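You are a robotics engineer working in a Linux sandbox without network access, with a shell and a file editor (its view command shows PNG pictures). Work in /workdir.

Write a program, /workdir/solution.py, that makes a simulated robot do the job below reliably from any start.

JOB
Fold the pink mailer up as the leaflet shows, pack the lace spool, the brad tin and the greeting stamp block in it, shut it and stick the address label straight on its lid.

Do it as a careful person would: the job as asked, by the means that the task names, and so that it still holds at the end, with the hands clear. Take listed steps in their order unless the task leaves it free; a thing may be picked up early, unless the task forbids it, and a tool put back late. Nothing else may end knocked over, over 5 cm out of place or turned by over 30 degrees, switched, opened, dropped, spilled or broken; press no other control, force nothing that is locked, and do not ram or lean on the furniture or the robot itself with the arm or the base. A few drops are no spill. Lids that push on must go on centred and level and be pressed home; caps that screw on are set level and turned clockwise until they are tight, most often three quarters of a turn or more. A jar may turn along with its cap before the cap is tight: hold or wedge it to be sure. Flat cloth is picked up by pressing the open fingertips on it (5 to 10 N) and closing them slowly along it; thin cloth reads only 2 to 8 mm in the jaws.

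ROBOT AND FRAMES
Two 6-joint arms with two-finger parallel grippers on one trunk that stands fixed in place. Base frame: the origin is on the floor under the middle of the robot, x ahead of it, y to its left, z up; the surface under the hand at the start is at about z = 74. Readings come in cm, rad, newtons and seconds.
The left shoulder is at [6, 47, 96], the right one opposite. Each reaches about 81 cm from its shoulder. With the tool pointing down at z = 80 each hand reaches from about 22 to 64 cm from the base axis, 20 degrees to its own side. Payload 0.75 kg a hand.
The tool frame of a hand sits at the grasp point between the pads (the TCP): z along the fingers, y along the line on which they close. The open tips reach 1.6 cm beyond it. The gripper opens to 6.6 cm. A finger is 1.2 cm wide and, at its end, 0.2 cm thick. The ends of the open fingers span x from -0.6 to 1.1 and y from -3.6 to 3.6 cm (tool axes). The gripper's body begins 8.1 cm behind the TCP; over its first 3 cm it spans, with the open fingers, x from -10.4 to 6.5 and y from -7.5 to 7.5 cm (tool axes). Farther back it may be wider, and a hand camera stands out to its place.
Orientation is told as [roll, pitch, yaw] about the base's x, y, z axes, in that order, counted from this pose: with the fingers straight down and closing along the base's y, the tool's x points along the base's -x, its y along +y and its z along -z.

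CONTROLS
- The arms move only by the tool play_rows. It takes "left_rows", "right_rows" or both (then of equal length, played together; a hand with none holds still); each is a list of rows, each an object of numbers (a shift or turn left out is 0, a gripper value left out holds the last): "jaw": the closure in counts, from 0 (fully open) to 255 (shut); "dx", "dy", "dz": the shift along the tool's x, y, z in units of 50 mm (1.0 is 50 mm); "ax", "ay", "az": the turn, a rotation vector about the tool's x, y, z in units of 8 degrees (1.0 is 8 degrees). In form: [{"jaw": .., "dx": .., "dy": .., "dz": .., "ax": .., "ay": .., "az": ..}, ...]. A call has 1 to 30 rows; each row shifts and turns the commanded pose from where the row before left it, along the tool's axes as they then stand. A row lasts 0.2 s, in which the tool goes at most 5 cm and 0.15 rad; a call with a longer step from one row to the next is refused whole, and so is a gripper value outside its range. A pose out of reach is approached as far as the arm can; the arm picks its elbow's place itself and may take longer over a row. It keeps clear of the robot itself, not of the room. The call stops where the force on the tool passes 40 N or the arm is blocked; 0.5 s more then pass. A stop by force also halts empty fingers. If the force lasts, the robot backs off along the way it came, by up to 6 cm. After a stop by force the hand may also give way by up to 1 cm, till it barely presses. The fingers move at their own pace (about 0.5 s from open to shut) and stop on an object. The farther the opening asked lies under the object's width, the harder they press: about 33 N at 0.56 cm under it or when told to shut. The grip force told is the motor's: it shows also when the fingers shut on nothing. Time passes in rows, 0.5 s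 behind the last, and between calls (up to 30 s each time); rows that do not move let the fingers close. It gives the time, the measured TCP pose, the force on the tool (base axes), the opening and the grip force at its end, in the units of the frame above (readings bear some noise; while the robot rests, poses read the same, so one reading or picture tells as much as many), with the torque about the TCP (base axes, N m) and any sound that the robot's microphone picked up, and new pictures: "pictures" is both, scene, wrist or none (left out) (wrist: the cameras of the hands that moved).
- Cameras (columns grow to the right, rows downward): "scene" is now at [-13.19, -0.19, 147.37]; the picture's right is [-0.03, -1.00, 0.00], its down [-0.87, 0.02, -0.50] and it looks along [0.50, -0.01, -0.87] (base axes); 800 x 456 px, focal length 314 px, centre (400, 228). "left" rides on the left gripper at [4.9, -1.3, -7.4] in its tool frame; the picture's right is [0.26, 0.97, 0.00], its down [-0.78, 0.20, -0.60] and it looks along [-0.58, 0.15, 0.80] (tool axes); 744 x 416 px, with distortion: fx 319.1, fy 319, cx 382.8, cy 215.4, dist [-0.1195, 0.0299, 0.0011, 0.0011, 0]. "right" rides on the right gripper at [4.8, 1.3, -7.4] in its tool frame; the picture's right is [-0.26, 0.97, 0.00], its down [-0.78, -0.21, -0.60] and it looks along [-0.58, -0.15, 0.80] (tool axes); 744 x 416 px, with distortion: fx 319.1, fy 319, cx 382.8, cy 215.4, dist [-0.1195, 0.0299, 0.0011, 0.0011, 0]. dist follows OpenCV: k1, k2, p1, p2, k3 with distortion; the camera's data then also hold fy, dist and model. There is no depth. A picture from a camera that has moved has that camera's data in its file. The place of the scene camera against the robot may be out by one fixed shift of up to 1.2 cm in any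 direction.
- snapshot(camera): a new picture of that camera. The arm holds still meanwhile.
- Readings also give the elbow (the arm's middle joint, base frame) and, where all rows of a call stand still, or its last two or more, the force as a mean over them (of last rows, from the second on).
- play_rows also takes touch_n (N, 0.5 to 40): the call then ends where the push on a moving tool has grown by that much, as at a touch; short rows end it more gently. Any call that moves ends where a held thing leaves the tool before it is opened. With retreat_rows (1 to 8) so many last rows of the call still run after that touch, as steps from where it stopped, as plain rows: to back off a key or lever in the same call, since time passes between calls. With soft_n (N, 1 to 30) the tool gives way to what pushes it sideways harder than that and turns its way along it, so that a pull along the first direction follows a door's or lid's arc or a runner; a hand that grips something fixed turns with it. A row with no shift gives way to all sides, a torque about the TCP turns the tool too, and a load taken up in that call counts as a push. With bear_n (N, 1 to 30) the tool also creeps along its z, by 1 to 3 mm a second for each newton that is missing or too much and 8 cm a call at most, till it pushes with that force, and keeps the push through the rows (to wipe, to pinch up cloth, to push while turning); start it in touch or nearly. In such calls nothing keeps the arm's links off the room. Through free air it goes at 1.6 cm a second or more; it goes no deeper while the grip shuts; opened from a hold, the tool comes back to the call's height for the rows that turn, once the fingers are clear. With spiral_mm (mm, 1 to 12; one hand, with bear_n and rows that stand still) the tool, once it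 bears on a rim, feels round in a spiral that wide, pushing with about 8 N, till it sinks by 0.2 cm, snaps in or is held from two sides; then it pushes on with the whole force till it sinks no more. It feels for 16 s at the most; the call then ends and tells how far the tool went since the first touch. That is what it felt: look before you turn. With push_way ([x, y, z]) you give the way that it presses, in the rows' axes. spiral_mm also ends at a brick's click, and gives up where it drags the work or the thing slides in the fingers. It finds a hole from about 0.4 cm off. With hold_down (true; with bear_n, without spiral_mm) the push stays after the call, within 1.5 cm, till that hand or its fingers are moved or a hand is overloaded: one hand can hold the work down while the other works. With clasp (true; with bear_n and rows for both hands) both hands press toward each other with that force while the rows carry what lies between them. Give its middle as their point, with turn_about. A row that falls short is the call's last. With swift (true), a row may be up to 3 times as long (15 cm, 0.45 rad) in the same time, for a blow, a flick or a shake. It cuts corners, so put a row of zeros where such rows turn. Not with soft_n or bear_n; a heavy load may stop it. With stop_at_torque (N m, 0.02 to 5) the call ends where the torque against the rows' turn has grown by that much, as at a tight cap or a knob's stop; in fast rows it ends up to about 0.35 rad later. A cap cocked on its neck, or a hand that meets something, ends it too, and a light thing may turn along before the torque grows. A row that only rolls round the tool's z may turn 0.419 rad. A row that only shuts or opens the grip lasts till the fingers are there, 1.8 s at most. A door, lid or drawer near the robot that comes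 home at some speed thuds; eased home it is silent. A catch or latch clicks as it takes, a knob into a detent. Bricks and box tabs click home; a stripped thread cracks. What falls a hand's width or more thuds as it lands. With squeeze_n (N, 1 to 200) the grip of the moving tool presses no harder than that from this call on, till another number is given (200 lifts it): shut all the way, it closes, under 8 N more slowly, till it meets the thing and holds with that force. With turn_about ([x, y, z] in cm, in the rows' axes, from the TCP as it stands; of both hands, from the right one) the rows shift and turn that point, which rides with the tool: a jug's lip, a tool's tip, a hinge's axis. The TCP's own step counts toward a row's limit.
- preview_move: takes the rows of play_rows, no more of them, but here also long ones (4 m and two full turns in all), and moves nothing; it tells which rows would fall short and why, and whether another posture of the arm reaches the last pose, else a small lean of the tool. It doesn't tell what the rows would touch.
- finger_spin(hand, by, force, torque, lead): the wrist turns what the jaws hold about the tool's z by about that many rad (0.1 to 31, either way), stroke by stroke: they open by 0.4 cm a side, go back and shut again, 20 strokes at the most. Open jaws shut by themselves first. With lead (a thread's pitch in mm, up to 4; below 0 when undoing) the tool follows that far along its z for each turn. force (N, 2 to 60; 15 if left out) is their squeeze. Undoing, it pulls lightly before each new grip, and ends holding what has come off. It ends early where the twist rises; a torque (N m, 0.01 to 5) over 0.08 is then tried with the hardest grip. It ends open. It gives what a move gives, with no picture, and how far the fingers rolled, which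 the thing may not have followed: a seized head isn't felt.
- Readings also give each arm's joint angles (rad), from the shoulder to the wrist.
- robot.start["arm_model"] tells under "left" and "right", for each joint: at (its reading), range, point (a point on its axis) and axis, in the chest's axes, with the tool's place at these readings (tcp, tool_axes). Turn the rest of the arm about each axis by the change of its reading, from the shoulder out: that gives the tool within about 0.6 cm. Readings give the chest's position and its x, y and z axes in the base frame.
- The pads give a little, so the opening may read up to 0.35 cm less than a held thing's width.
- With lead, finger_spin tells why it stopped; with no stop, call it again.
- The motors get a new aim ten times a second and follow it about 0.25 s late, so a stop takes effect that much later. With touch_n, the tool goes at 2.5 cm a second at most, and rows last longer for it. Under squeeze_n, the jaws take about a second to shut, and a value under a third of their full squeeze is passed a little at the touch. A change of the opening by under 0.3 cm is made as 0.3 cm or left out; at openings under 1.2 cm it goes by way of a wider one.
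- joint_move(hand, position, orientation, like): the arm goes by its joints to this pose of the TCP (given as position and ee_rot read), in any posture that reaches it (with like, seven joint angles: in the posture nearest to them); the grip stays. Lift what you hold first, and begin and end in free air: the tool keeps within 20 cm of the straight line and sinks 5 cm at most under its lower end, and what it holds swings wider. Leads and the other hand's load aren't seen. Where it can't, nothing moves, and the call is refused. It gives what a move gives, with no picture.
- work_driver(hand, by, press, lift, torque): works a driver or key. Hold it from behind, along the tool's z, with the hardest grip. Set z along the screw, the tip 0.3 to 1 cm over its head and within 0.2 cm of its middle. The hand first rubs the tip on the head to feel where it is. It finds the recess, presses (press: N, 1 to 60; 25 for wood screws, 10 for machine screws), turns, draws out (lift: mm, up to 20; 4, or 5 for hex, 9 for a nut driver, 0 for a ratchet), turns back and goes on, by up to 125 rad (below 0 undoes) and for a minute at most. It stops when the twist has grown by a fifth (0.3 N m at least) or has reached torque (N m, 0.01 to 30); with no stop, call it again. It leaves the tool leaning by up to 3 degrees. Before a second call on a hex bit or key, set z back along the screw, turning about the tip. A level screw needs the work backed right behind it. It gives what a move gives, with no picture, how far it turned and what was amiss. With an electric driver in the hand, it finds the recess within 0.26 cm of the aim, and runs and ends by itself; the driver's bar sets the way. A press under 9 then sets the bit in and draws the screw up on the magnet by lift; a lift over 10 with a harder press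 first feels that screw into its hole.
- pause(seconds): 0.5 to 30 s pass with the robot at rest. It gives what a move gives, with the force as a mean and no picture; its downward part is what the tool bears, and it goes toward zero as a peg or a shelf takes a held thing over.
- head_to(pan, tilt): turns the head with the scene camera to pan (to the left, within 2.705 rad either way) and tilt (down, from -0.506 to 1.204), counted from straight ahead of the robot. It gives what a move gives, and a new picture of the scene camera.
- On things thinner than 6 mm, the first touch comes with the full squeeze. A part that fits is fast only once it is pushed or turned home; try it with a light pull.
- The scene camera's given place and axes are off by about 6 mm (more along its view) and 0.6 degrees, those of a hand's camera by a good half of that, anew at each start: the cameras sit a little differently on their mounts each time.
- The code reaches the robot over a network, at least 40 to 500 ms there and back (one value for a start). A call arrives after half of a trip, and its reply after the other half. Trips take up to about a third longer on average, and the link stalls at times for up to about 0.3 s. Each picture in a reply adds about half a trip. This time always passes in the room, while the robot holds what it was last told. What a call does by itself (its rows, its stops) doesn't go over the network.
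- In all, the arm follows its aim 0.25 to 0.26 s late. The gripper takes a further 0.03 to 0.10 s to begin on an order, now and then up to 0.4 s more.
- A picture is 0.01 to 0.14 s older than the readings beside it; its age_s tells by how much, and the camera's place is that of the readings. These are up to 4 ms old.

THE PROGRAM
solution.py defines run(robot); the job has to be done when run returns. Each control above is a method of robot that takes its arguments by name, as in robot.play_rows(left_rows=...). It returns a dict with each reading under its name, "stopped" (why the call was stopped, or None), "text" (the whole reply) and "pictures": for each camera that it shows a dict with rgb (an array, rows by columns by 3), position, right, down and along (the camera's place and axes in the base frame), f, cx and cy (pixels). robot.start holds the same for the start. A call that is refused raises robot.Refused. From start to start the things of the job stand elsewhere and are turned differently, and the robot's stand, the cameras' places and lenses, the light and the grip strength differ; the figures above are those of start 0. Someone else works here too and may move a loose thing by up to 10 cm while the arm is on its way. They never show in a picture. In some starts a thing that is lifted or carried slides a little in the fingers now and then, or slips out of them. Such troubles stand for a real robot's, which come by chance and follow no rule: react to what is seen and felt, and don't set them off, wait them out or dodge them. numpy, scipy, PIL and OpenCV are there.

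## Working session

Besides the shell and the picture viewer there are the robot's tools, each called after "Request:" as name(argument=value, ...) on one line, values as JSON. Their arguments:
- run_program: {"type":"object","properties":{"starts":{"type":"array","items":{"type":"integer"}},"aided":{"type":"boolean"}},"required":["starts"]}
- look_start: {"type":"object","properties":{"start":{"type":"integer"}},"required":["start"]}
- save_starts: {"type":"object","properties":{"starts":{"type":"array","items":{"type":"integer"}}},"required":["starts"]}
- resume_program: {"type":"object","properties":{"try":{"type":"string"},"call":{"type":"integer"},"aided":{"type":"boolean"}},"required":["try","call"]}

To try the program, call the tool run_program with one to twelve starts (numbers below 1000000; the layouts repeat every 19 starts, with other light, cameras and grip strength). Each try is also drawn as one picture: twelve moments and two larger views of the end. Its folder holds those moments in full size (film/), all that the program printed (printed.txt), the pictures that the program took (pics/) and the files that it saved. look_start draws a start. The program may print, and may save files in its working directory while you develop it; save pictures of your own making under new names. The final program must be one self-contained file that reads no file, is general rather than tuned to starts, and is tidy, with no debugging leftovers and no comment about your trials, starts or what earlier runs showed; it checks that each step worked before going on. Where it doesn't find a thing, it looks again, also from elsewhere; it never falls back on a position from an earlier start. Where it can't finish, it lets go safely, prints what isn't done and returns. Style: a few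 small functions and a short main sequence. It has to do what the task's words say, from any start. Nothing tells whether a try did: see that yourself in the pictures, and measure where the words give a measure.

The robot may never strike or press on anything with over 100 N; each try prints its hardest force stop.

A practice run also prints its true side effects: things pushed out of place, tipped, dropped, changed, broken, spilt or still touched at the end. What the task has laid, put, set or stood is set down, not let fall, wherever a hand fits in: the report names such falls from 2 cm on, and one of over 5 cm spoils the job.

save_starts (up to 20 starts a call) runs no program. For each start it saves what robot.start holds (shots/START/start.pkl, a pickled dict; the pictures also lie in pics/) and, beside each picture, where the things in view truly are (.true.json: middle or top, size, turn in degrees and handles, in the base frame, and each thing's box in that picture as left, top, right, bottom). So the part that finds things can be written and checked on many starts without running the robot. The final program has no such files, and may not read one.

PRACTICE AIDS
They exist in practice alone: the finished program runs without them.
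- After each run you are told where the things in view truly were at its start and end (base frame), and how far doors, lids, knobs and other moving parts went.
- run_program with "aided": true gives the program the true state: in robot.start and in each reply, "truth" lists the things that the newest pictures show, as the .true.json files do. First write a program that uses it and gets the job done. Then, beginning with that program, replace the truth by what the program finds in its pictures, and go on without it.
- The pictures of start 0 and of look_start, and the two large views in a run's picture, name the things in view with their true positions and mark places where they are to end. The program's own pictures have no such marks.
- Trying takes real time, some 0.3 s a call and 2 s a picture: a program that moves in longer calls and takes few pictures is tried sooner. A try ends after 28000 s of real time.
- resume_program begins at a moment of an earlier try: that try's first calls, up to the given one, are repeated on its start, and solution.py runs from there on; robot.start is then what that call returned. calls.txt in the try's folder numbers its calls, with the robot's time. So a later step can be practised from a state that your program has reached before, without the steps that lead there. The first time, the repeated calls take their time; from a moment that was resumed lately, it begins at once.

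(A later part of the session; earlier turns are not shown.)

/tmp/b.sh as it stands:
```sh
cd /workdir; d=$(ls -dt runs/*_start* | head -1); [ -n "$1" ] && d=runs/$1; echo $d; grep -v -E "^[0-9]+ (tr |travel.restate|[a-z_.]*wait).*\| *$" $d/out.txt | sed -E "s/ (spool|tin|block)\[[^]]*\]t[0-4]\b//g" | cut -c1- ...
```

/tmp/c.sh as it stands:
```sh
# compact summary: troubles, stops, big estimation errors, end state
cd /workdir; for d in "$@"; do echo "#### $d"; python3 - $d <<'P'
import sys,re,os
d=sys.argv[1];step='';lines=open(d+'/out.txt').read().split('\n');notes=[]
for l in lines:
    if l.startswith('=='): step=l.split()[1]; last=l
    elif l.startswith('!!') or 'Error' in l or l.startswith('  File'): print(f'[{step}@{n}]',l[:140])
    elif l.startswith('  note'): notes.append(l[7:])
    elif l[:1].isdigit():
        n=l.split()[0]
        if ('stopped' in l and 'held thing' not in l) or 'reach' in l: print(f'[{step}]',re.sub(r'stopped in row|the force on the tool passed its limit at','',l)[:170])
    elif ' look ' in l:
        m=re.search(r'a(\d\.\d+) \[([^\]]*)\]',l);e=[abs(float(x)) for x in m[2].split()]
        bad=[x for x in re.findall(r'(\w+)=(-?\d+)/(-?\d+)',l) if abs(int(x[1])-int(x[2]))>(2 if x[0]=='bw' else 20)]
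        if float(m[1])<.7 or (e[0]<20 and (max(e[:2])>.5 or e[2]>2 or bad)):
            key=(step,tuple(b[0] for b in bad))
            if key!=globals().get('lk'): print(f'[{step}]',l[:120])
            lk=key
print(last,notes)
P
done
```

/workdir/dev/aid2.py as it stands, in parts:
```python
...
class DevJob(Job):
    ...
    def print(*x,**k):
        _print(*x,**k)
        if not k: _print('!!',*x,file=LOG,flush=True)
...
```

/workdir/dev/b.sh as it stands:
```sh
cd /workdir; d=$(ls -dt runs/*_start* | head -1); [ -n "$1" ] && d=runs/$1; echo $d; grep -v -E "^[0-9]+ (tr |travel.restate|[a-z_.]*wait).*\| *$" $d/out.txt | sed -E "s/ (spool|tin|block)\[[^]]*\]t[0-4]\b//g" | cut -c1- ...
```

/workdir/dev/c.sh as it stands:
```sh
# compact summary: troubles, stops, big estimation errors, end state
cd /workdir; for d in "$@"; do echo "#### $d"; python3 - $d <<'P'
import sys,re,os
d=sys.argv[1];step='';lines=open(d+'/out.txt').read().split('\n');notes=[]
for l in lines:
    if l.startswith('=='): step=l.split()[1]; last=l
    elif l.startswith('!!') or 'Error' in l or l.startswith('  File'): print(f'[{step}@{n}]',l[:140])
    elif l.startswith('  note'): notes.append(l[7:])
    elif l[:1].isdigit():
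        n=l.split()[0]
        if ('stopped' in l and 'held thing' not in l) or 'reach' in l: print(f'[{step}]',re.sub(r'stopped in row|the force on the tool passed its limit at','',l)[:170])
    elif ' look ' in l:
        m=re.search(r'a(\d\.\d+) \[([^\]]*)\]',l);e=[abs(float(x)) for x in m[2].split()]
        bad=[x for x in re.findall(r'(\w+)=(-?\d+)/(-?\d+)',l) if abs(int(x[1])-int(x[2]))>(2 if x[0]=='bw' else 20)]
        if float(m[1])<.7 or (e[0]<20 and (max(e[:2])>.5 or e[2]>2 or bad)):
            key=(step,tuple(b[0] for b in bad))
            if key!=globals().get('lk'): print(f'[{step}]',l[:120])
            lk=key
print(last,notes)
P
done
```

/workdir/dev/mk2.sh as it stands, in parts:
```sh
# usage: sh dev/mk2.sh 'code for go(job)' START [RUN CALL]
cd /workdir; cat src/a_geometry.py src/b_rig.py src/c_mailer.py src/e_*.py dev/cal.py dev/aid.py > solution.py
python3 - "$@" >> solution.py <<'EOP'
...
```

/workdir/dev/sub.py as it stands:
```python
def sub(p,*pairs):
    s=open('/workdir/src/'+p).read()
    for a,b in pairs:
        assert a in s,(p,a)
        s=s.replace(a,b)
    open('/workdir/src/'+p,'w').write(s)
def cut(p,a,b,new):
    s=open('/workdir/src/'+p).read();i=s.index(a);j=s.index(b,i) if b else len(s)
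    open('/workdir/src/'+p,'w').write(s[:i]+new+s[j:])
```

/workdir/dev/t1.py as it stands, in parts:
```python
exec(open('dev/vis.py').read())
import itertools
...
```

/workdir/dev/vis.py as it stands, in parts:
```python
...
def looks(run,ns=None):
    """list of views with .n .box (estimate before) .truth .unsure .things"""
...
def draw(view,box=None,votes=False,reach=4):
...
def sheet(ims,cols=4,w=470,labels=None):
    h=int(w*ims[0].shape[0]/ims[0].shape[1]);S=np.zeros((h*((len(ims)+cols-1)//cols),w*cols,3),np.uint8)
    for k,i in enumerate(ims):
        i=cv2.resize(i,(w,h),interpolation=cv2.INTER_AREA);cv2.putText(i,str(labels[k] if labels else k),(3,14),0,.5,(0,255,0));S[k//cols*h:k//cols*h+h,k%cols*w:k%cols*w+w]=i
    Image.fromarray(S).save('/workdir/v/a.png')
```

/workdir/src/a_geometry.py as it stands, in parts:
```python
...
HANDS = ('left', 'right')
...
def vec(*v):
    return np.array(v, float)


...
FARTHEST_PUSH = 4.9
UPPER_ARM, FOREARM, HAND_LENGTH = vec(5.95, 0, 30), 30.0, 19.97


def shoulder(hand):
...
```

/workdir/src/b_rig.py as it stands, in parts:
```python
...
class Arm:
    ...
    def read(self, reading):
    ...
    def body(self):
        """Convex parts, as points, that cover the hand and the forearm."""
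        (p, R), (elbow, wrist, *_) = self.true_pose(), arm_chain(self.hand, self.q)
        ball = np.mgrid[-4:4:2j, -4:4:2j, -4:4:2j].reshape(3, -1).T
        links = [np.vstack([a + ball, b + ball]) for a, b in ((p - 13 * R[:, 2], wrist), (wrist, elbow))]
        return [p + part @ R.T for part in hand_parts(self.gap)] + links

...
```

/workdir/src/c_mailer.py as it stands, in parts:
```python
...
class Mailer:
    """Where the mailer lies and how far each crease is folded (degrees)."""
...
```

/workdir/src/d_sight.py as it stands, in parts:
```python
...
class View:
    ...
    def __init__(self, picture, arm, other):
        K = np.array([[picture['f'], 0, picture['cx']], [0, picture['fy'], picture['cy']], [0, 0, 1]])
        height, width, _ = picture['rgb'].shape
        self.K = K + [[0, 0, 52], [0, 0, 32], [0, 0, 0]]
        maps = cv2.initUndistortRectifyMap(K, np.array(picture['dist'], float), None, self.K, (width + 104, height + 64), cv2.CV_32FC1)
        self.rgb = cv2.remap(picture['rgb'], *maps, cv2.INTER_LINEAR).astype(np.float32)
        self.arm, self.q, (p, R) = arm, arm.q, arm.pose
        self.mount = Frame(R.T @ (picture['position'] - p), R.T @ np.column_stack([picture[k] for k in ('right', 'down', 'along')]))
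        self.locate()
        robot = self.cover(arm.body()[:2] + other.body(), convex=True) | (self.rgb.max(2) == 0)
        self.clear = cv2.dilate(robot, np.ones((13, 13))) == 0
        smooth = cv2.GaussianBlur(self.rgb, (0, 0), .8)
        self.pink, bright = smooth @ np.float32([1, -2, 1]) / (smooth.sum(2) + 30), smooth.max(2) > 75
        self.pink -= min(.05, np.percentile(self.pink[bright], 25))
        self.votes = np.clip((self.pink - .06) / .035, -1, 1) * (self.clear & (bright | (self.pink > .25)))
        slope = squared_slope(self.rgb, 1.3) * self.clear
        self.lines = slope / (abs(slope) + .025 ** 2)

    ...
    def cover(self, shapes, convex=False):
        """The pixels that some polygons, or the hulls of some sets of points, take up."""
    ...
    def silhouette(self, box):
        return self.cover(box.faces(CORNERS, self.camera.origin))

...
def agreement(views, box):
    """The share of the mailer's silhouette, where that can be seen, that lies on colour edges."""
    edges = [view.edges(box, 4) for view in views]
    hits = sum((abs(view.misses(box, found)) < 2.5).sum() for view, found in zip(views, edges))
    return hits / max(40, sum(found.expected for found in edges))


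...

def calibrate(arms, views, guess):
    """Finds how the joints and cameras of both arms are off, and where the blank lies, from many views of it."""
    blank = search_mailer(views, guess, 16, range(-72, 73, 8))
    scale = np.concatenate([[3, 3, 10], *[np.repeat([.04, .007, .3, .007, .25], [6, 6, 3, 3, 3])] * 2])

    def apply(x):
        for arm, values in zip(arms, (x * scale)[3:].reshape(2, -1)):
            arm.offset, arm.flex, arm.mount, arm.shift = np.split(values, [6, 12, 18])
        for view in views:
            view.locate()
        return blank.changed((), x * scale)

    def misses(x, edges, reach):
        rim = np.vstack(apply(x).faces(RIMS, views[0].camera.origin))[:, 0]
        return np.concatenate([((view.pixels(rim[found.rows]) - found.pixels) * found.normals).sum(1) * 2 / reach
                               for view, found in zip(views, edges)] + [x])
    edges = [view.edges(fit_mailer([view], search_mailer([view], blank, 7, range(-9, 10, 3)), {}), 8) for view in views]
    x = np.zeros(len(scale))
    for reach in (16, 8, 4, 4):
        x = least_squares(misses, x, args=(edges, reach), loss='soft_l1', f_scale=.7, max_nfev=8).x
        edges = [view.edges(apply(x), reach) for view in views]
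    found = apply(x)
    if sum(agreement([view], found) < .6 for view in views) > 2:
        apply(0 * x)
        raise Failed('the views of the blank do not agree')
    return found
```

```bash
cd /workdir; python3 - <<'E'
s=open('/tmp/c.sh').read()
s=s.replace("if float(m[1])<.7 or (e[0]<20 and (max(e[:2])>.5 or e[2]>2 or bad)):","bad=[b for b in bad if not(b[0] in('low','l','bw','tf') and int(b[2])>84)]\n        if float(m[1])<.7 or (e[0]<20 and (max(e[:2])>1 or e[2]>2.5 or bad)):")
open('/tmp/c.sh','w').write(s);open('dev/c.sh','w').write(s)
E
cat > /tmp/q3.py <<'E'
exec(open('dev/vis.py').read())
V=looks('084_start31',range(0,39))[:16]
arms={h:[v.arm for v in V if v.hand==h][0] for h in HANDS}
for v in V: v.arm=arms[v.hand]
src=open('src/d_sight.py').read();src=src[src.index('def calibrate'):].replace('> 2:','> 22:');exec(src)
box=calibrate(list(arms.values()),V,Mailer(30.1,-6,-90));print(box.place,V[-1].truth.place,[round(float(agreement([v],box)),2) for v in V])
for a in arms.values(): print(np.degrees(a.offset),a.flex,a.mount,a.shift)
sheet([draw(v,box) for v in V],w=400)
E
python3 /tmp/q3.py; sh /tmp/b.sh 084_start34 2000 | sed -n '/^== 16/,$p' | head -60
```

```text
[ 24.58  -5.66 -90.34] [ 25.   -5.9 -91. ] [0.12, 0.81, 0.0, 0.01, 0.86, 0.79, 0.0, 0.13, 0.89, 0.89, 0.85, 0.98, 0.91, 0.82, 0.8, 0.93]
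[-1.22 -7.22 -0.23 -0.98 -3.    3.81] [-0.    0.    0.03  0.01 -0.03  0.  ] [ 0.39 -0.79  1.62 -0.01  0.05 -0.  ] [ 0.   -0.08 -0.37]
[-0.77 -0.64  0.77  3.56 -0.71  4.57] [ 0.    0.   -0.   -0.    0.01 -0.  ] [-0.09  0.09  0.13  0.01  0.    0.  ] [-0.    0.07  0.26]
== 16 the left wing from call 415
  417 look lr a0.87 [0 0.2 0.8] lwt=90/81 rwt=90/82
  419 look l a0.83 [0 0.4 1.6] lwt=90/81 rwt=90/82
421 hold_front.grip r [3.8 -5.9 4.5] e[-0.1 -0.2 0] F[0 0 2] w0.2 |  box[38.5 -0.6 -90 0] 
422 fold_wing.hold_front r [3.8 -5.9 4.5] e[-0.8 0.3 1.5] F[-2 2 15] w0.2 |  
  423 look l a0.82 [0.2 0.4 3.8] tf=61/53 lwt=90/81 rwt=90/82
425 fold_wing.pinch_wing l [5.4 4.1 11.3] e[0.5 0.6 0] F[6 -4 2] w3.1 | llw=136 
426 fold_wing.pinch_wing l [4.3 5.2 11.3] e[0.2 0.4 0.1] F[4 -3 2] w1.1 | llw=169 
427 fold_wing.pinch_wing l [4.1 5.6 11.3] e[0 0.1 0.2] F[6 -5 3] w0.8/18 | llw=172 
429 fold_wing.pinch_wing l [9.7 4.8 11.4] e[-0.2 0 0.3] F[-4 4 -4] w6.6 | llw=103 
430 fold_wing.let_go l [14.9 4.8 14.8] e[-0.1 0 0.5] F[-3 5 -3] w6.6 |  
431 fold_wing.release r [3.6 -5.8 4.8] e[-0.2 0.2 0.3] F[0 1 -4] w0.2 |  box[38.7 -0.4 -89 1] 
432 release.grip r [3.5 -5.7 5] e[-0.3 0.3 0.5] F[-1 1 -3] w2.7 |  
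433 fold_wing.release r [7.6 -6.2 9.2] e[-0.1 0 0.1] F[-3 2 -3] w2.7 |  
  437 look lr a0.86 [-0.1 0.3 0.8] lwt=90/81 llw=105/103 rwt=90/82 rlw=114/103
== 17 shutting the lid from call 437
  439 look lr a0.82 [-0.1 0.3 0.7] lwt=90/81 rwt=90/82 rlw=117/103
  441 look l a0.83 [-0.1 0.4 1.8] lwt=90/81 rwt=90/82 rlw=114/103
443 shut_lid.close_lid r [0.9 3 14.8] e[-0.5 -0.6 0.4] F[3 -4 6] w4.1 | l=14 tf=115 box[40 -0.3 -88 0] 
444 shut_lid.close_lid r [1.7 -1.8 7.9] e[-0.3 -0.1 0.5] F[-1 0 3] w4.5 | l=74 tf=83 box[41.1 -0.7 -87 0] 
445 shut_lid.close_lid r [2 -2.1 6.6] e[-0.1 -0.2 -0.1] F[1 0 4] w4.4 | l=82 tf=73 
446 shut_lid.close_lid r [1.3 -4.8 7] e[-0.8 1 2.8] F[1 -1 26] w6.6 | l=87 tf=37 box[39.6 -0.1 -86 0] 
447 close_lid.wait | tf=31 
448 shut_lid.close_lid r [1.3 -5 10.7] e[0.3 0.1 0.1] F[0 1 -3] w6.6 | l=64 tf=50 
  451 look lr a0.84 [-0.2 0.3 -0.3] l=56/64 tf=48/50 lwt=90/81 rwt=90/82 rlw=118/103
!! shutting the lid: the lid springs back too far
  453 look lr a0.86 [-0.2 0.3 -0.2] lwt=90/81 rwt=90/82 rlw=118/103
454 tr r [0.9 -4.5 22.2] e[-0.1 0 0.1] F[5 -3 -1] w6.6 | l=54 
  455 look l a0.84 [0 0.4 0.9] lwt=90/81 rwt=90/82 rlw=119/103
457 shut_lid.close_lid r [1.7 -1.8 8.2] e[-0.2 -0.2 0.2] F[4 -4 2] w4.9 | l=73 tf=66 box[42.3 0 -83 0] 
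458 shut_lid.close_lid r [2.1 -1.9 7] e[0 -0.1 0.1] F[0 0 2] w4.6 | l=80 
459 shut_lid.close_lid r [1.4 -4.8 7.1] e[-0.7 1 2.8] F[2 -1 24] w6.6 | l=87 tf=37 box[41.4 0.3 -86 0] 
460 close_lid.wait | tf=27 
461 shut_lid.close_lid r [1.2 -4.7 10.9] e[0.2 0.4 0.2] F[-1 2 -3] w6.6 | l=65 tf=47 
  464 look lr a0.91 [-0.2 0.3 0.8] l=56/65 tf=46/47 lwt=90/81 rwt=90/82 rlw=119/103
!! shutting the lid: the lid springs back too far
  466 look lr a0.91 [-0.2 0.3 0.8] l=56/65 lwt=90/81 rwt=90/82 rlw=120/103
467 tr r [0.9 -4.9 22.2] e[-0.1 -0.3 0.1] F[4 -2 0] w6.6 | l=54 
  468 look l a0.87 [-0.1 0.4 1.4] lwt=90/81 rwt=90/82 rlw=121/103
470 shut_lid.close_lid r [1.7 -1.8 8] e[-0.2 -0.1 0.1] F[3 -4 2] w4.9 | l=75 tf=62 box[44.4 0.6 -83 0] 
471 shut_lid.close_lid r [2.1 -1.9 6.7] e[0 0.1 0.1] F[1 0 3] w4.6 | l=82 box[44.6 0.6 -82 0] 
472 shut_lid.close_lid r [1.3 -4.7 7] e[-0.8 1.2 3] F[2 -3 22] w6.6 | l=87 tf=35 box[43.9 0.7 -84 0] 
473 close_lid.wait | tf=27 
474 shut_lid.close_lid r [1.1 -4.7 10.9] e[0.1 0.4 0.3] F[0 1 -3] w6.6 | l=66 tf=46 
  477 look lr a0.89 [-0.2 0.3 0.3] bw=89/90 l=57/66 tf=43/46 lwt=90/81 rwt=90/82 rlw=121/103
!! shutting the lid: the lid springs back too far
  479 look lr a0.87 [-0.2 0.4 0.3] bw=89/90 l=57/66 lwt=90/81 rwt=90/82 rlw=123/103
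480 tr r [0.8 -4.6 22.3] e[-0.2 -0.1 0.2] F[4 -4 -1] w6.6 | l=54 
  481 look l a0.81 [-0.2 0.4 0.7] lwt=90/81 rwt=90/82 rlw=123/103
483 shut_lid.close_lid r [1.8 -1.8 8.2] e[-0.2 0 0.3] F[4 -5 2] w4.9 | l=74 tf=62 box[47 1 -81 0] 
484 shut_lid.close_lid r [2.1 -1.7 7.2] e[-0.1 0.2 0.5] F[-6 4 -1] w4.6 | l=80 box[47.2 1 -80 0] 
485 shut_lid.close_lid r [1.4 -4.6 7] e[-0.6 1.3 3] F[-3 2 27] w6.6 | l=87 tf=32 box[46.2 1.1 -83 0] 
486 close_lid.wait | tf=24 
487 shut_lid.close_lid r [1.2 -4.6 10.9] e[0.2 0.5 0.3] F[-1 0 -2] w6.6 | l=65 tf=44 
  490 look lr a0.85 [-0.3 0.4 0.8] l=57/65 tf=42/44 lwt=90/81 rwt=90/82 rlw=123/102
!! shutting the lid: the lid springs back too far
!! NOT DONE shutting the lid
```

View /workdir/v/a.png

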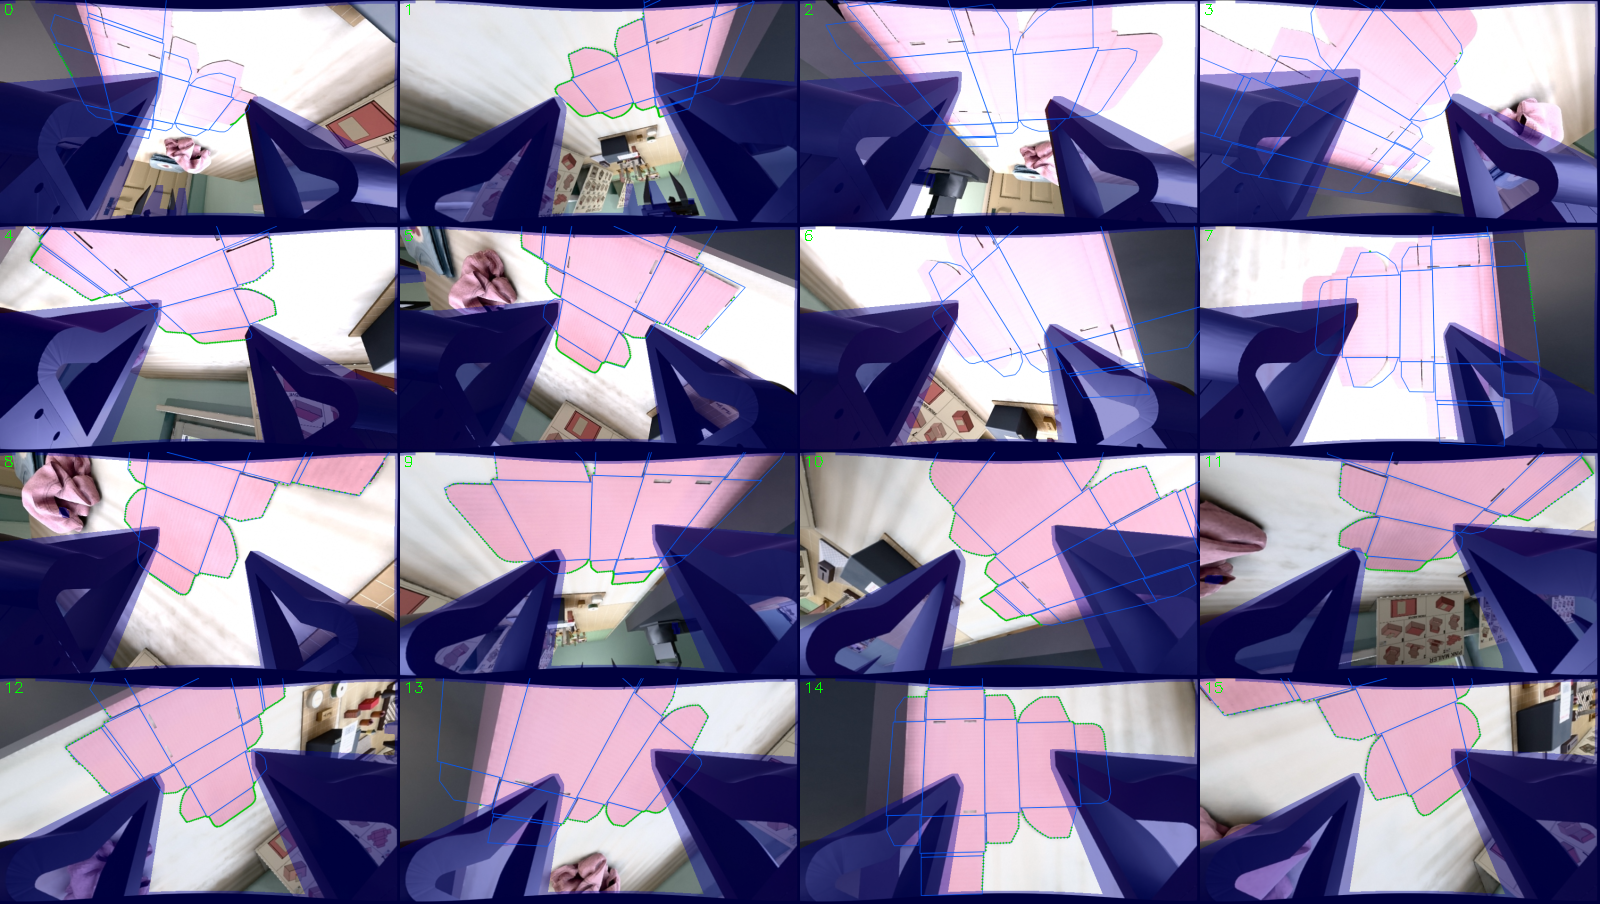

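```bash
cd /workdir; cat > /tmp/q4.py <<'E'
exec(open('dev/vis.py').read())
V=looks('084_start31',range(0,39))[:16]
for k in (0,2,3,4,6,7,9):
    v=V[k];m=v.silhouette(v.truth);ins=(cv2.erode(m,np.ones((61,61)))>0)&v.clear&(v.rgb.min(2)>120);out=(cv2.dilate(m,np.ones((61,61)))==0)&v.clear&(v.rgb.min(2)>170)
    print(k,np.percentile(v.rgb[ins],[10,50,90],axis=0).astype(int).tolist(),np.percentile(v.pink[ins],[2,10,50,90]).round(3)*100,'out',np.percentile(v.pink[out],[10,50,90,97]).round(3)*100)
# overview of all runs: brightest views
for run in sorted(glob.glob('runs/08[34]*')):
    V=looks(run[5:],range(0,39))[:16];o=[]
    for h in HANDS:
        r=[]
        for v in V:
            if v.hand!=h: continue
            m=v.silhouette(v.truth);ins=(cv2.erode(m,np.ones((41,41)))>0)&v.clear&(v.rgb.min(2)>90)
            r.append((np.median(v.pink[ins]),*np.median(v.rgb[ins],0)))
        o.append(f'{min(r)[0]:.3f}{np.int32(min(r)[1:])} {max(r)[0]:.3f}{np.int32(max(r)[1:])}')
    print(run[9:],*o,sep=' | ')
E
python3 /tmp/q4.py
```

```text
0 [[253, 226, 252], [255, 239, 255], [255, 245, 255]] [1.9 2.4 4.1 7.1] out [0.  0.  1.4 2. ]
2 [[253, 222, 248], [255, 234, 254], [255, 246, 255]] [0.1 2.3 5.3 7.7] out [-2.2  0.   1.   7.8]
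3 [[253, 209, 235], [255, 223, 250], [255, 238, 255]] [2.5 3.6 7.  9.3] out [-0.6 -0.4  0.9  7. ]
4 [[253, 211, 239], [254, 221, 250], [255, 226, 254]] [7.  7.5 8.2 9.8] out [0.  0.  1.2 1.5]
6 [[253, 224, 253], [255, 239, 255], [255, 246, 255]] [1.8 2.3 4.1 7.8] out [-0.3  0.   0.8  1.3]
7 [[252, 200, 230], [254, 228, 254], [255, 238, 255]] [ 2.2  3.6  6.1 10.7] out [-0.8 -0.8  0.5  0.7]
9 [[233, 178, 204], [245, 188, 213], [252, 199, 224]] [10.2 11.  11.8 12.5] out [-1.7  0.   0.3  0.5]
start22 | 0.122[252 180 197] 0.131[240 171 187] | 0.110[254 199 223] 0.128[239 177 197]
start23 | 0.112[254 181 182] 0.134[234 156 157] | 0.125[223 162 170] 0.139[218 155 164]
start37 | 0.113[254 190 202] 0.132[247 175 186] | 0.126[227 165 179] 0.134[240 175 189]
start25 | 0.098[254 209 210] 0.119[241 185 186] | 0.120[233 165 160] 0.126[242 168 163]
start26 | 0.107[255 195 205] 0.126[246 178 189] | 0.120[212 158 172] 0.124[241 179 195]
start27 | 0.130[231 162 174] 0.139[196 137 148] | 0.129[223 164 178] 0.139[224 165 177]
start29 | 0.113[239 172 183] 0.123[205 146 156] | 0.120[254 182 193] 0.132[243 170 180]
start30 | 0.113[226 177 202] 0.123[223 172 198] | 0.121[235 185 209] 0.125[248 196 223]
start31 | 0.041[255 238 255] 0.109[254 203 231] | 0.107[239 188 214] 0.126[226 172 197]
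start32 | 0.127[242 167 179] 0.138[206 139 150] | 0.129[214 152 166] 0.136[192 136 150]
start33 | 0.122[234 172 186] 0.127[226 166 180] | 0.104[255 195 211] 0.128[232 166 181]
start34 | 0.128[229 155 158] 0.135[200 135 138] | 0.128[216 156 167] 0.133[205 148 159]
start35 | 0.127[221 158 176] 0.136[198 141 158] | 0.127[195 140 157] 0.140[208 150 169]
start36 | 0.120[254 190 204] 0.125[246 179 194] | 0.123[237 161 168] 0.130[240 162 170]
start47 | 0.126[215 148 159] 0.133[236 164 175] | 0.124[216 165 190] 0.135[192 146 169]
```

```bash
cd /workdir; cat > /tmp/e.py <<'E'
exec(open('dev/sub.py').read())
sub('d_sight.py',('''        self.pink, bright = smooth @ np.float32([1, -2, 1]) / (smooth.sum(2) + 30), smooth.max(2) > 75
''','''        glare = np.clip(smooth[..., 0] / 8 - 30.5, 0, 1) * np.clip(55 / (256 - smooth[..., 1]) - 1, 0, 2)
        self.pink, bright = smooth @ np.float32([1, -2, 1]) / (smooth.sum(2) + 30) * (1 + glare), smooth.max(2) > 75
'''))
E
python3 /tmp/e.py; cat > /tmp/q3.py <<'E'
exec(open('dev/vis.py').read())
src=open('src/d_sight.py').read();src=src[src.index('def calibrate'):].replace('> 2:','> 22:');exec(src)
for run in sys.argv[1:]:
    V=looks(run,range(0,39))[:16]
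    arms={h:[v.arm for v in V if v.hand==h][0] for h in HANDS}
    for v in V: v.arm=arms[v.hand]
    box=calibrate(list(arms.values()),V,Mailer(30.1,-6,-90));print(run,box.place-V[-1].truth.place,[round(float(agreement([v],box)),2) for v in V])
    if run==sys.argv[1]:
        for a in arms.values(): print(np.degrees(a.offset),a.flex,a.mount,a.shift)
        sheet([draw(V[k],box,t) for t in (0,1) for k in (0,2,3,6,7,4)],cols=3,w=520)
E
python3 /tmp/q3.py 084_start31 084_start25 084_start33 083_start22
```

```text
084_start31 [-0.31 -0.17  0.42] [0.66, 0.81, 0.53, 0.82, 0.89, 0.96, 0.78, 0.71, 0.91, 0.84, 0.81, 0.98, 0.92, 0.8, 0.8, 0.91]
[ 0.22  0.08 -0.19  0.26  0.41  4.4 ] [-0.   -0.   -0.    0.   -0.01 -0.  ] [ 0.56 -0.1  -0.33 -0.   -0.   -0.  ] [-0.01  0.14 -0.04]
[-1.02 -1.27  1.03  3.5  -0.8   4.6 ] [ 0.    0.    0.    0.    0.01 -0.  ] [-0.14  0.08  0.14  0.01  0.    0.  ] [ 0.01 -0.14  0.21]
084_start25 [-0.01 -0.47 -0.85] [0.89, 0.97, 0.95, 0.97, 0.97, 0.88, 0.94, 0.97, 0.92, 0.97, 0.89, 0.91, 0.95, 0.92, 0.96, 0.92]
084_start33 [ 0.24 -0.23  0.29] [1.0, 0.98, 0.98, 0.93, 0.99, 0.96, 0.96, 0.95, 0.95, 0.96, 0.9, 0.93, 0.97, 0.94, 0.93, 0.93]
083_start22 [-0.23 -0.19  0.56] [0.98, 0.91, 0.97, 0.94, 0.97, 0.97, 0.98, 0.95, 0.93, 0.94, 0.92, 0.94, 0.96, 0.99, 0.94, 0.9]
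```

View /workdir/v/a.png

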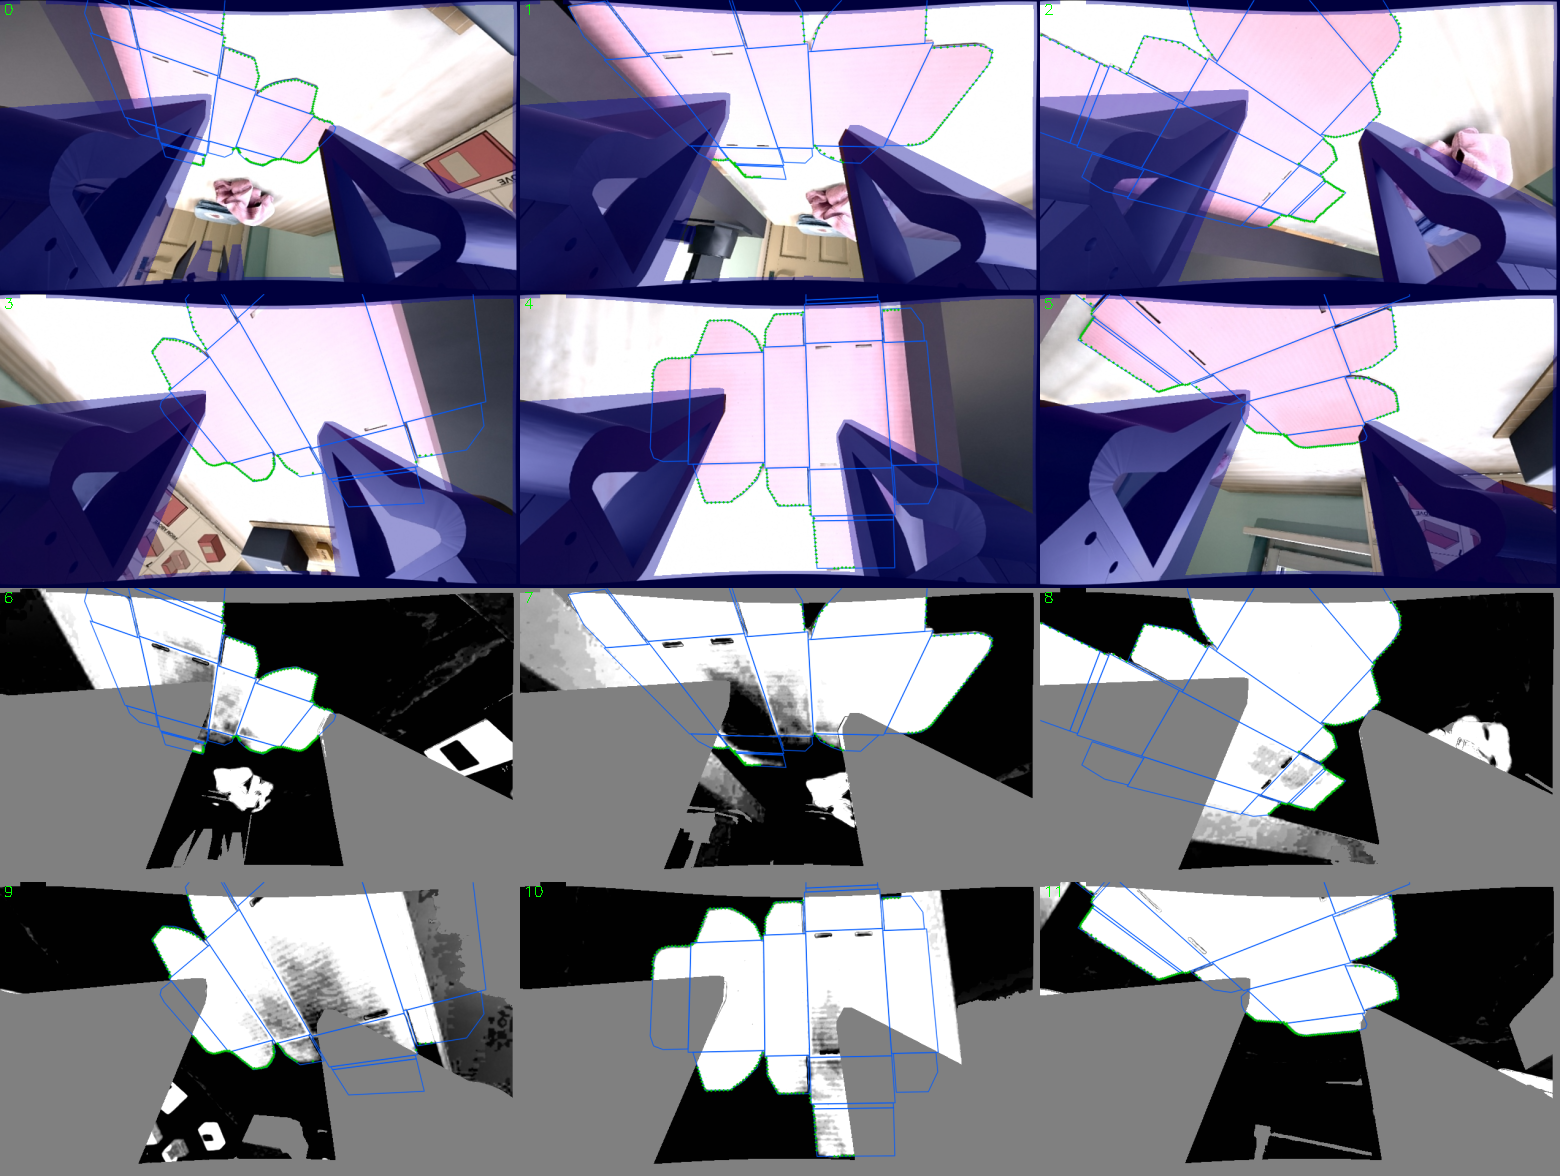

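```bash
cd /workdir; cat > /tmp/e.py <<'E'
exec(open('dev/sub.py').read())
sub('d_sight.py',("(256 - smooth[..., 1]) - 1, 0, 2)","(256 - smooth[..., 1]) - 1, 0, 3)"),
("self.cover(arm.body()[:2] + other.body(), convex=True)","self.cover([DECK, *arm.body()[:2], *other.body()], convex=True)"))
sub('a_geometry.py',("UPPER_ARM, FOREARM, HAND_LENGTH = vec(5.95, 0, 30), 30.0, 19.97\n","UPPER_ARM, FOREARM, HAND_LENGTH = vec(5.95, 0, 30), 30.0, 19.97\nDECK = np.mgrid[-22:18:21j, -60:60:61j, 79:83.3:2j].reshape(3, -1).T\n"))
E
python3 /tmp/e.py; python3 /tmp/q3.py 084_start31 084_start32; for d in runs/08[34]*; do echo -n "${d:14} "; sed -n '/^== 17/,/^== 18/p' $d/out.txt | grep "close_lid " | head -4 | sed -E 's/^[0-9]+ [a-z_.]* r \[[^]]*\] e\[[^]]*\] F\[[^]]*\] w([0-9.]*) \|/w\1/; s/ (spool|tin|block)\[[^]]*\]t[0-9]*//g' | tr '\n' ';'; grep -B1000 "^== 17" $d/out.txt | grep -o "box\[[^]]*\]" | tail -1; done
```

```text
084_start31 [-0.34 -0.18  0.44] [0.86, 0.93, 0.67, 0.96, 0.89, 0.96, 0.97, 0.93, 0.87, 0.89, 0.9, 0.98, 0.93, 0.94, 0.98, 0.91]
[ 0.23  0.17 -0.4   0.31  0.44  4.41] [-0.   -0.    0.    0.   -0.01  0.  ] [ 0.56 -0.11 -0.37 -0.   -0.   -0.  ] [-0.01  0.12 -0.09]
[-1.   -1.47  1.13  3.47 -0.84  4.6 ] [-0.    0.    0.    0.    0.01  0.  ] [-0.17  0.08  0.11  0.01  0.    0.  ] [ 0.01 -0.12  0.16]
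084_start32 [-0.21 -0.12 -0.33] [0.98, 0.97, 0.97, 0.96, 1.0, 0.99, 0.99, 0.97, 0.94, 0.94, 0.94, 0.9, 0.97, 0.93, 0.97, 0.97]
22 w4.1 l=11 tf=115 box[39.7 -0.2 -90 4] ;394 shut_lid.close_lid r [1.6 -0.7 9.6] e[-0.4 1.3 2.4] F[1 -1 4] w5.0/7 | bw=91 l=53 box[40.6 -0.3 -88 0] stopped in row 20 (right hand): the held thing left the tool; the commanded pose;395 shut_lid.close_lid l [22.2 -0.9 18.5] e[0 -0.2 -0.5] F[0 -1 0] w6.6 r [1.6 -1 9.2] e[-0.4 1.3 2.6] F[0 1 2] w4.9 | l=58 stopped in row 5 (right hand): the held thing left the tool; the commanded pose ;396 shut_lid.close_lid l [22.2 -0.9 18.5] e[0 -0.2 -0.5] F[0 0 0] w6.6 r [1.8 -1.6 7.8] e[-0.3 0.3 1.1] F[2 0 1] w4.6/4 | l=70 tf=110 stopped in row 9 (right hand): the held thing left the tool; the commanded pose ;box[39.6 -0.2 -90 1]
23 w4.1 l=9 tf=115 box[39 0.1 -90 2] ;w4.7 bw=91 l=66 box[40 -0.4 -91 0] ;w4.4 l=75 tf=109 box[40.3 -0.5 -90 0] stopped in row 4 (right hand): the held thing left the tool; the commanded pose ;424 shut_lid.close_lid l [21.7 0.1 18.6] e[-0.1 0 -0.4] F[-1 3 1] w6.6 r [1.8 -1.7 7.5] e[-0.3 0.2 0.9] F[1 -2 9] w4.4 | tf=107 ;box[38.9 0.1 -90 1]
37 w4.1 l=8 tf=115 box[39 0.4 -90 2] ;w4.6 l=73 tf=104 box[40.4 0.1 -89 0] stopped in row 30 (right hand): the held thing left the tool; the commanded pose;472 shut_lid.close_lid l [22 -0.8 18.5] e[0 -0.2 -0.5] F[1 -2 -1] w6.5 r [1.6 -1.7 7.5] e[-0.5 0.2 0.9] F[2 0 9] w4.5 |  box[40.7 0.2 -89 0] ;w6.6 l=91 tf=88 box[37.2 0.3 -91 0] ;box[39.1 0.4 -90 0]
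25 w4.1 l=7 tf=115 ;w5.0 bw=91 l=48 tf=112 box[40.3 1.1 -93 0] stopped in row 18 (right hand): the held thing left the tool; the commanded pose;393 shut_lid.close_lid l [21.4 -1.3 18.7] e[-0.2 -0.1 -0.3] F[0 -2 0] w6.6 r [1.5 -1.6 8] e[-0.6 0.2 1.3] F[1 -1 1] w4.5 | l=68 tf=109 stopped in row 15 (right hand): the held thing left the tool; the commanded pose;394 shut_lid.close_lid l [21.4 -1.3 18.7] e[-0.2 -0.1 -0.3] F[0 1 1] w6.6 r [1.5 -2 7.7] e[-0.6 -0.3 1] F[-2 0 6] w4.4 | l=73 tf=103 box[40.7 1 -93 0] ;box[39 0.9 -92 0]
26 w4.1 l=14 tf=115 box[38.6 0.9 -91 6] ;w4.6 l=65 tf=113 box[39.8 0.2 -90 0] stopped in row 30 (right hand): the held thing left the tool; the commanded pose;414 shut_lid.close_lid l [21.3 -0.5 18.7] e[0 -0.1 -0.3] F[0 0 -1] w6.6 r [1.7 -1.4 7.4] e[-0.4 0.2 0.5] F[1 0 1] w4.4 | l=72 tf=110 box[40.1 0.4 -90 0] stopped in row 5 (right hand): the held thing left the tool; the commanded pose ;415 shut_lid.close_lid l [21.3 -0.5 18.7] e[0 -0.1 -0.3] F[1 -2 0] w6.6 r [1.7 -1.5 7.5] e[-0.4 0.1 0.5] F[-3 1 4] w4.4 | tf=108 ;box[38.5 0.8 -91 1]
27 w4.1 l=8 tf=115 box[39.8 0.4 -90 0] ;w5.3 l=51 tf=108 box[40.4 0.3 -90 0] stopped in row 18 (right hand): the held thing left the tool; the commanded pose;402 shut_lid.close_lid l [21.7 0 18.7] e[0 -0.1 -0.3] F[-1 1 0] w6.6 r [1.5 -1.4 8.6] e[-0.6 0.8 2.2] F[0 0 1] w4.7 | l=64 tf=106 box[40.7 0.2 -89 0] stopped in row 11 (right hand): the held thing left the tool; the commanded pose;403 shut_lid.close_lid l [21.7 0 18.7] e[0 -0.1 -0.3] F[1 -2 0] w6.6 r [1.5 -1.6 7.6] e[-0.6 0.3 1.1] F[2 -1 8] w4.4 | l=73 tf=103 box[41 0.2 -90 0] ;box[39.2 0.3 -89 1]
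29 w4.1 l=9 tf=115 box[40.4 0.5 -91 0] ;w4.8 bw=91 l=64 tf=105 box[41.2 0 -90 0] stopped in row 26 (right hand): the held thing left the tool; the commanded pose;416 shut_lid.close_lid l [21.4 -0.5 18.6] e[-0.1 0.1 -0.4] F[-1 2 1] w6.6 r [1.8 -1.7 7.5] e[-0.3 0.1 0.9] F[2 -2 9] w4.3 | l=73 ;w6.6 l=92 tf=88 box[37.5 0.1 -91 0] ;box[39.7 0.4 -90 1]
30 w4.1 l=13 tf=115 box[39.6 0.9 -92 0] ;388 shut_lid.close_lid r [1.7 -1.7 8.2] e[-0.4 -0.1 1] F[3 -2 1] w4.6/3 | bw=91 l=67 tf=111 box[39.7 0.4 -91 0] stopped in row 30 (right hand): the held thing left the tool; the commanded pose;389 shut_lid.close_lid l [21.7 -0.4 18.7] e[0.2 0.1 -0.3] F[0 0 1] w6.6 r [1.2 -1.9 7.6] e[-0.9 0 1] F[3 -1 3] w4.3 | l=73 tf=106 box[40.1 0.7 -92 0] stopped in row 5 (right hand): the held thing left the tool; the commanded pose ;390 shut_lid.close_lid l [21.6 -0.4 18.7] e[0.1 0.2 -0.3] F[1 -1 2] w6.6 r [1.2 -1.9 7.6] e[-0.9 0 1] F[2 -1 9] w4.3 |  ;box[38.6 0.8 -90 0]
31 32 w4.1 l=8 tf=115 box[39.5 1 -89 0] ;w4.6 bw=91 l=66 tf=105 box[40.7 0.7 -89 0] stopped in row 30 (right hand): the held thing left the tool; the commanded pose;406 shut_lid.close_lid l [21.2 -0.4 18.8] e[0 -0.1 -0.2] F[2 -2 1] w6.6 r [1.8 -1.5 7.6] e[-0.3 0.2 0.8] F[2 -1 9] w4.5 | l=73 ;w6.6 l=91 tf=88 box[37.2 0.7 -90 0] ;box[38.9 0.9 -90 0]
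33 w4.1 l=9 tf=115 box[37.5 0.5 -88 1] ;w5.0 l=60 tf=111 box[38.6 0.1 -88 0] stopped in row 24 (right hand): the held thing left the tool; the commanded pose;409 shut_lid.close_lid l [21.5 1.8 18.6] e[-0.2 -0.2 -0.4] F[0 0 0] w6.6 r [1.4 -1.1 8.8] e[-0.6 1.2 2.4] F[-1 1 2] w4.6/4 | l=63 tf=113 stopped in row 3 (right hand): the held thing left the tool; the commanded pose ;410 shut_lid.close_lid l [21.5 1.7 18.6] e[-0.2 -0.2 -0.4] F[3 -3 0] w6.6 r [1.3 -1.7 7.8] e[-0.8 0.3 1.2] F[3 -1 11] w4.5 | l=73 tf=103 box[39.2 0.4 -88 0] ;box[37.3 0.4 -87 1]
34 w4.1 l=14 tf=115 box[40 -0.3 -88 0] ;w4.5 l=74 tf=83 box[41.1 -0.7 -87 0] ;w4.4 l=82 tf=73 ;w6.6 l=87 tf=37 box[39.6 -0.1 -86 0] ;box[38.7 -0.4 -89 1]
35 w4.1 l=10 tf=115 box[39.3 0.6 -90 0] ;401 shut_lid.close_lid r [1.5 -0.4 10] e[-0.4 1.6 2.8] F[-1 1 2] w5.1/4 | bw=91 l=52 tf=110 box[40 0.3 -90 0] stopped in row 18 (right hand): the held thing left the tool; the commanded pose;402 shut_lid.close_lid l [21 -0.4 18.7] e[-0.2 -0.2 -0.3] F[-1 1 0] w6.6 r [1.6 -1 9.2] e[-0.4 1.1 2.6] F[-2 1 2] w4.8 | l=60 tf=108 stopped in row 7 (right hand): the held thing left the tool; the commanded pose ;403 shut_lid.close_lid l [20.9 -0.4 18.7] e[-0.2 -0.1 -0.3] F[1 0 1] w6.6 r [1.8 -1.7 7.7] e[-0.3 0 1] F[3 -2 9] w4.4 | l=73 tf=103 box[40.2 0.1 -90 0] ;box[38.4 0.4 -90 1]
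36 w4.1 l=21 tf=115 box[39.1 -0.8 -88 9] ;w4.7 l=71 tf=106 box[40.4 -1.4 -85 0] ;w4.3 l=74 tf=108 ;w6.5 l=92 fw=86 tf=88 box[36.9 -1.4 -87 0] ;box[39 -0.8 -88 1]
47 w4.1 l=11 tf=115 box[40.1 0.5 -93 0] ;w5.2 bw=91 l=50 tf=111 box[40.5 0.2 -92 0] stopped in row 17 (right hand): the held thing left the tool; the commanded pose;387 shut_lid.close_lid l [21.5 -0.7 18.6] e[-0.1 0 -0.4] F[-1 1 0] w6.6 r [1.6 -1.7 7.5] e[-0.5 0.1 0.7] F[-3 0 3] w4.4 | fw=89 l=73 tf=105 stopped in row 18 (right hand): the held thing left the tool; the commanded pose;388 shut_lid.close_lid l [21.5 -0.7 18.6] e[-0.1 0 -0.4] F[-1 1 0] w6.6 r [1.6 -1.8 7.5] e[-0.5 0 0.7] F[1 0 7] w4.4 |  ;box[38.9 0.1 -89 0]
```

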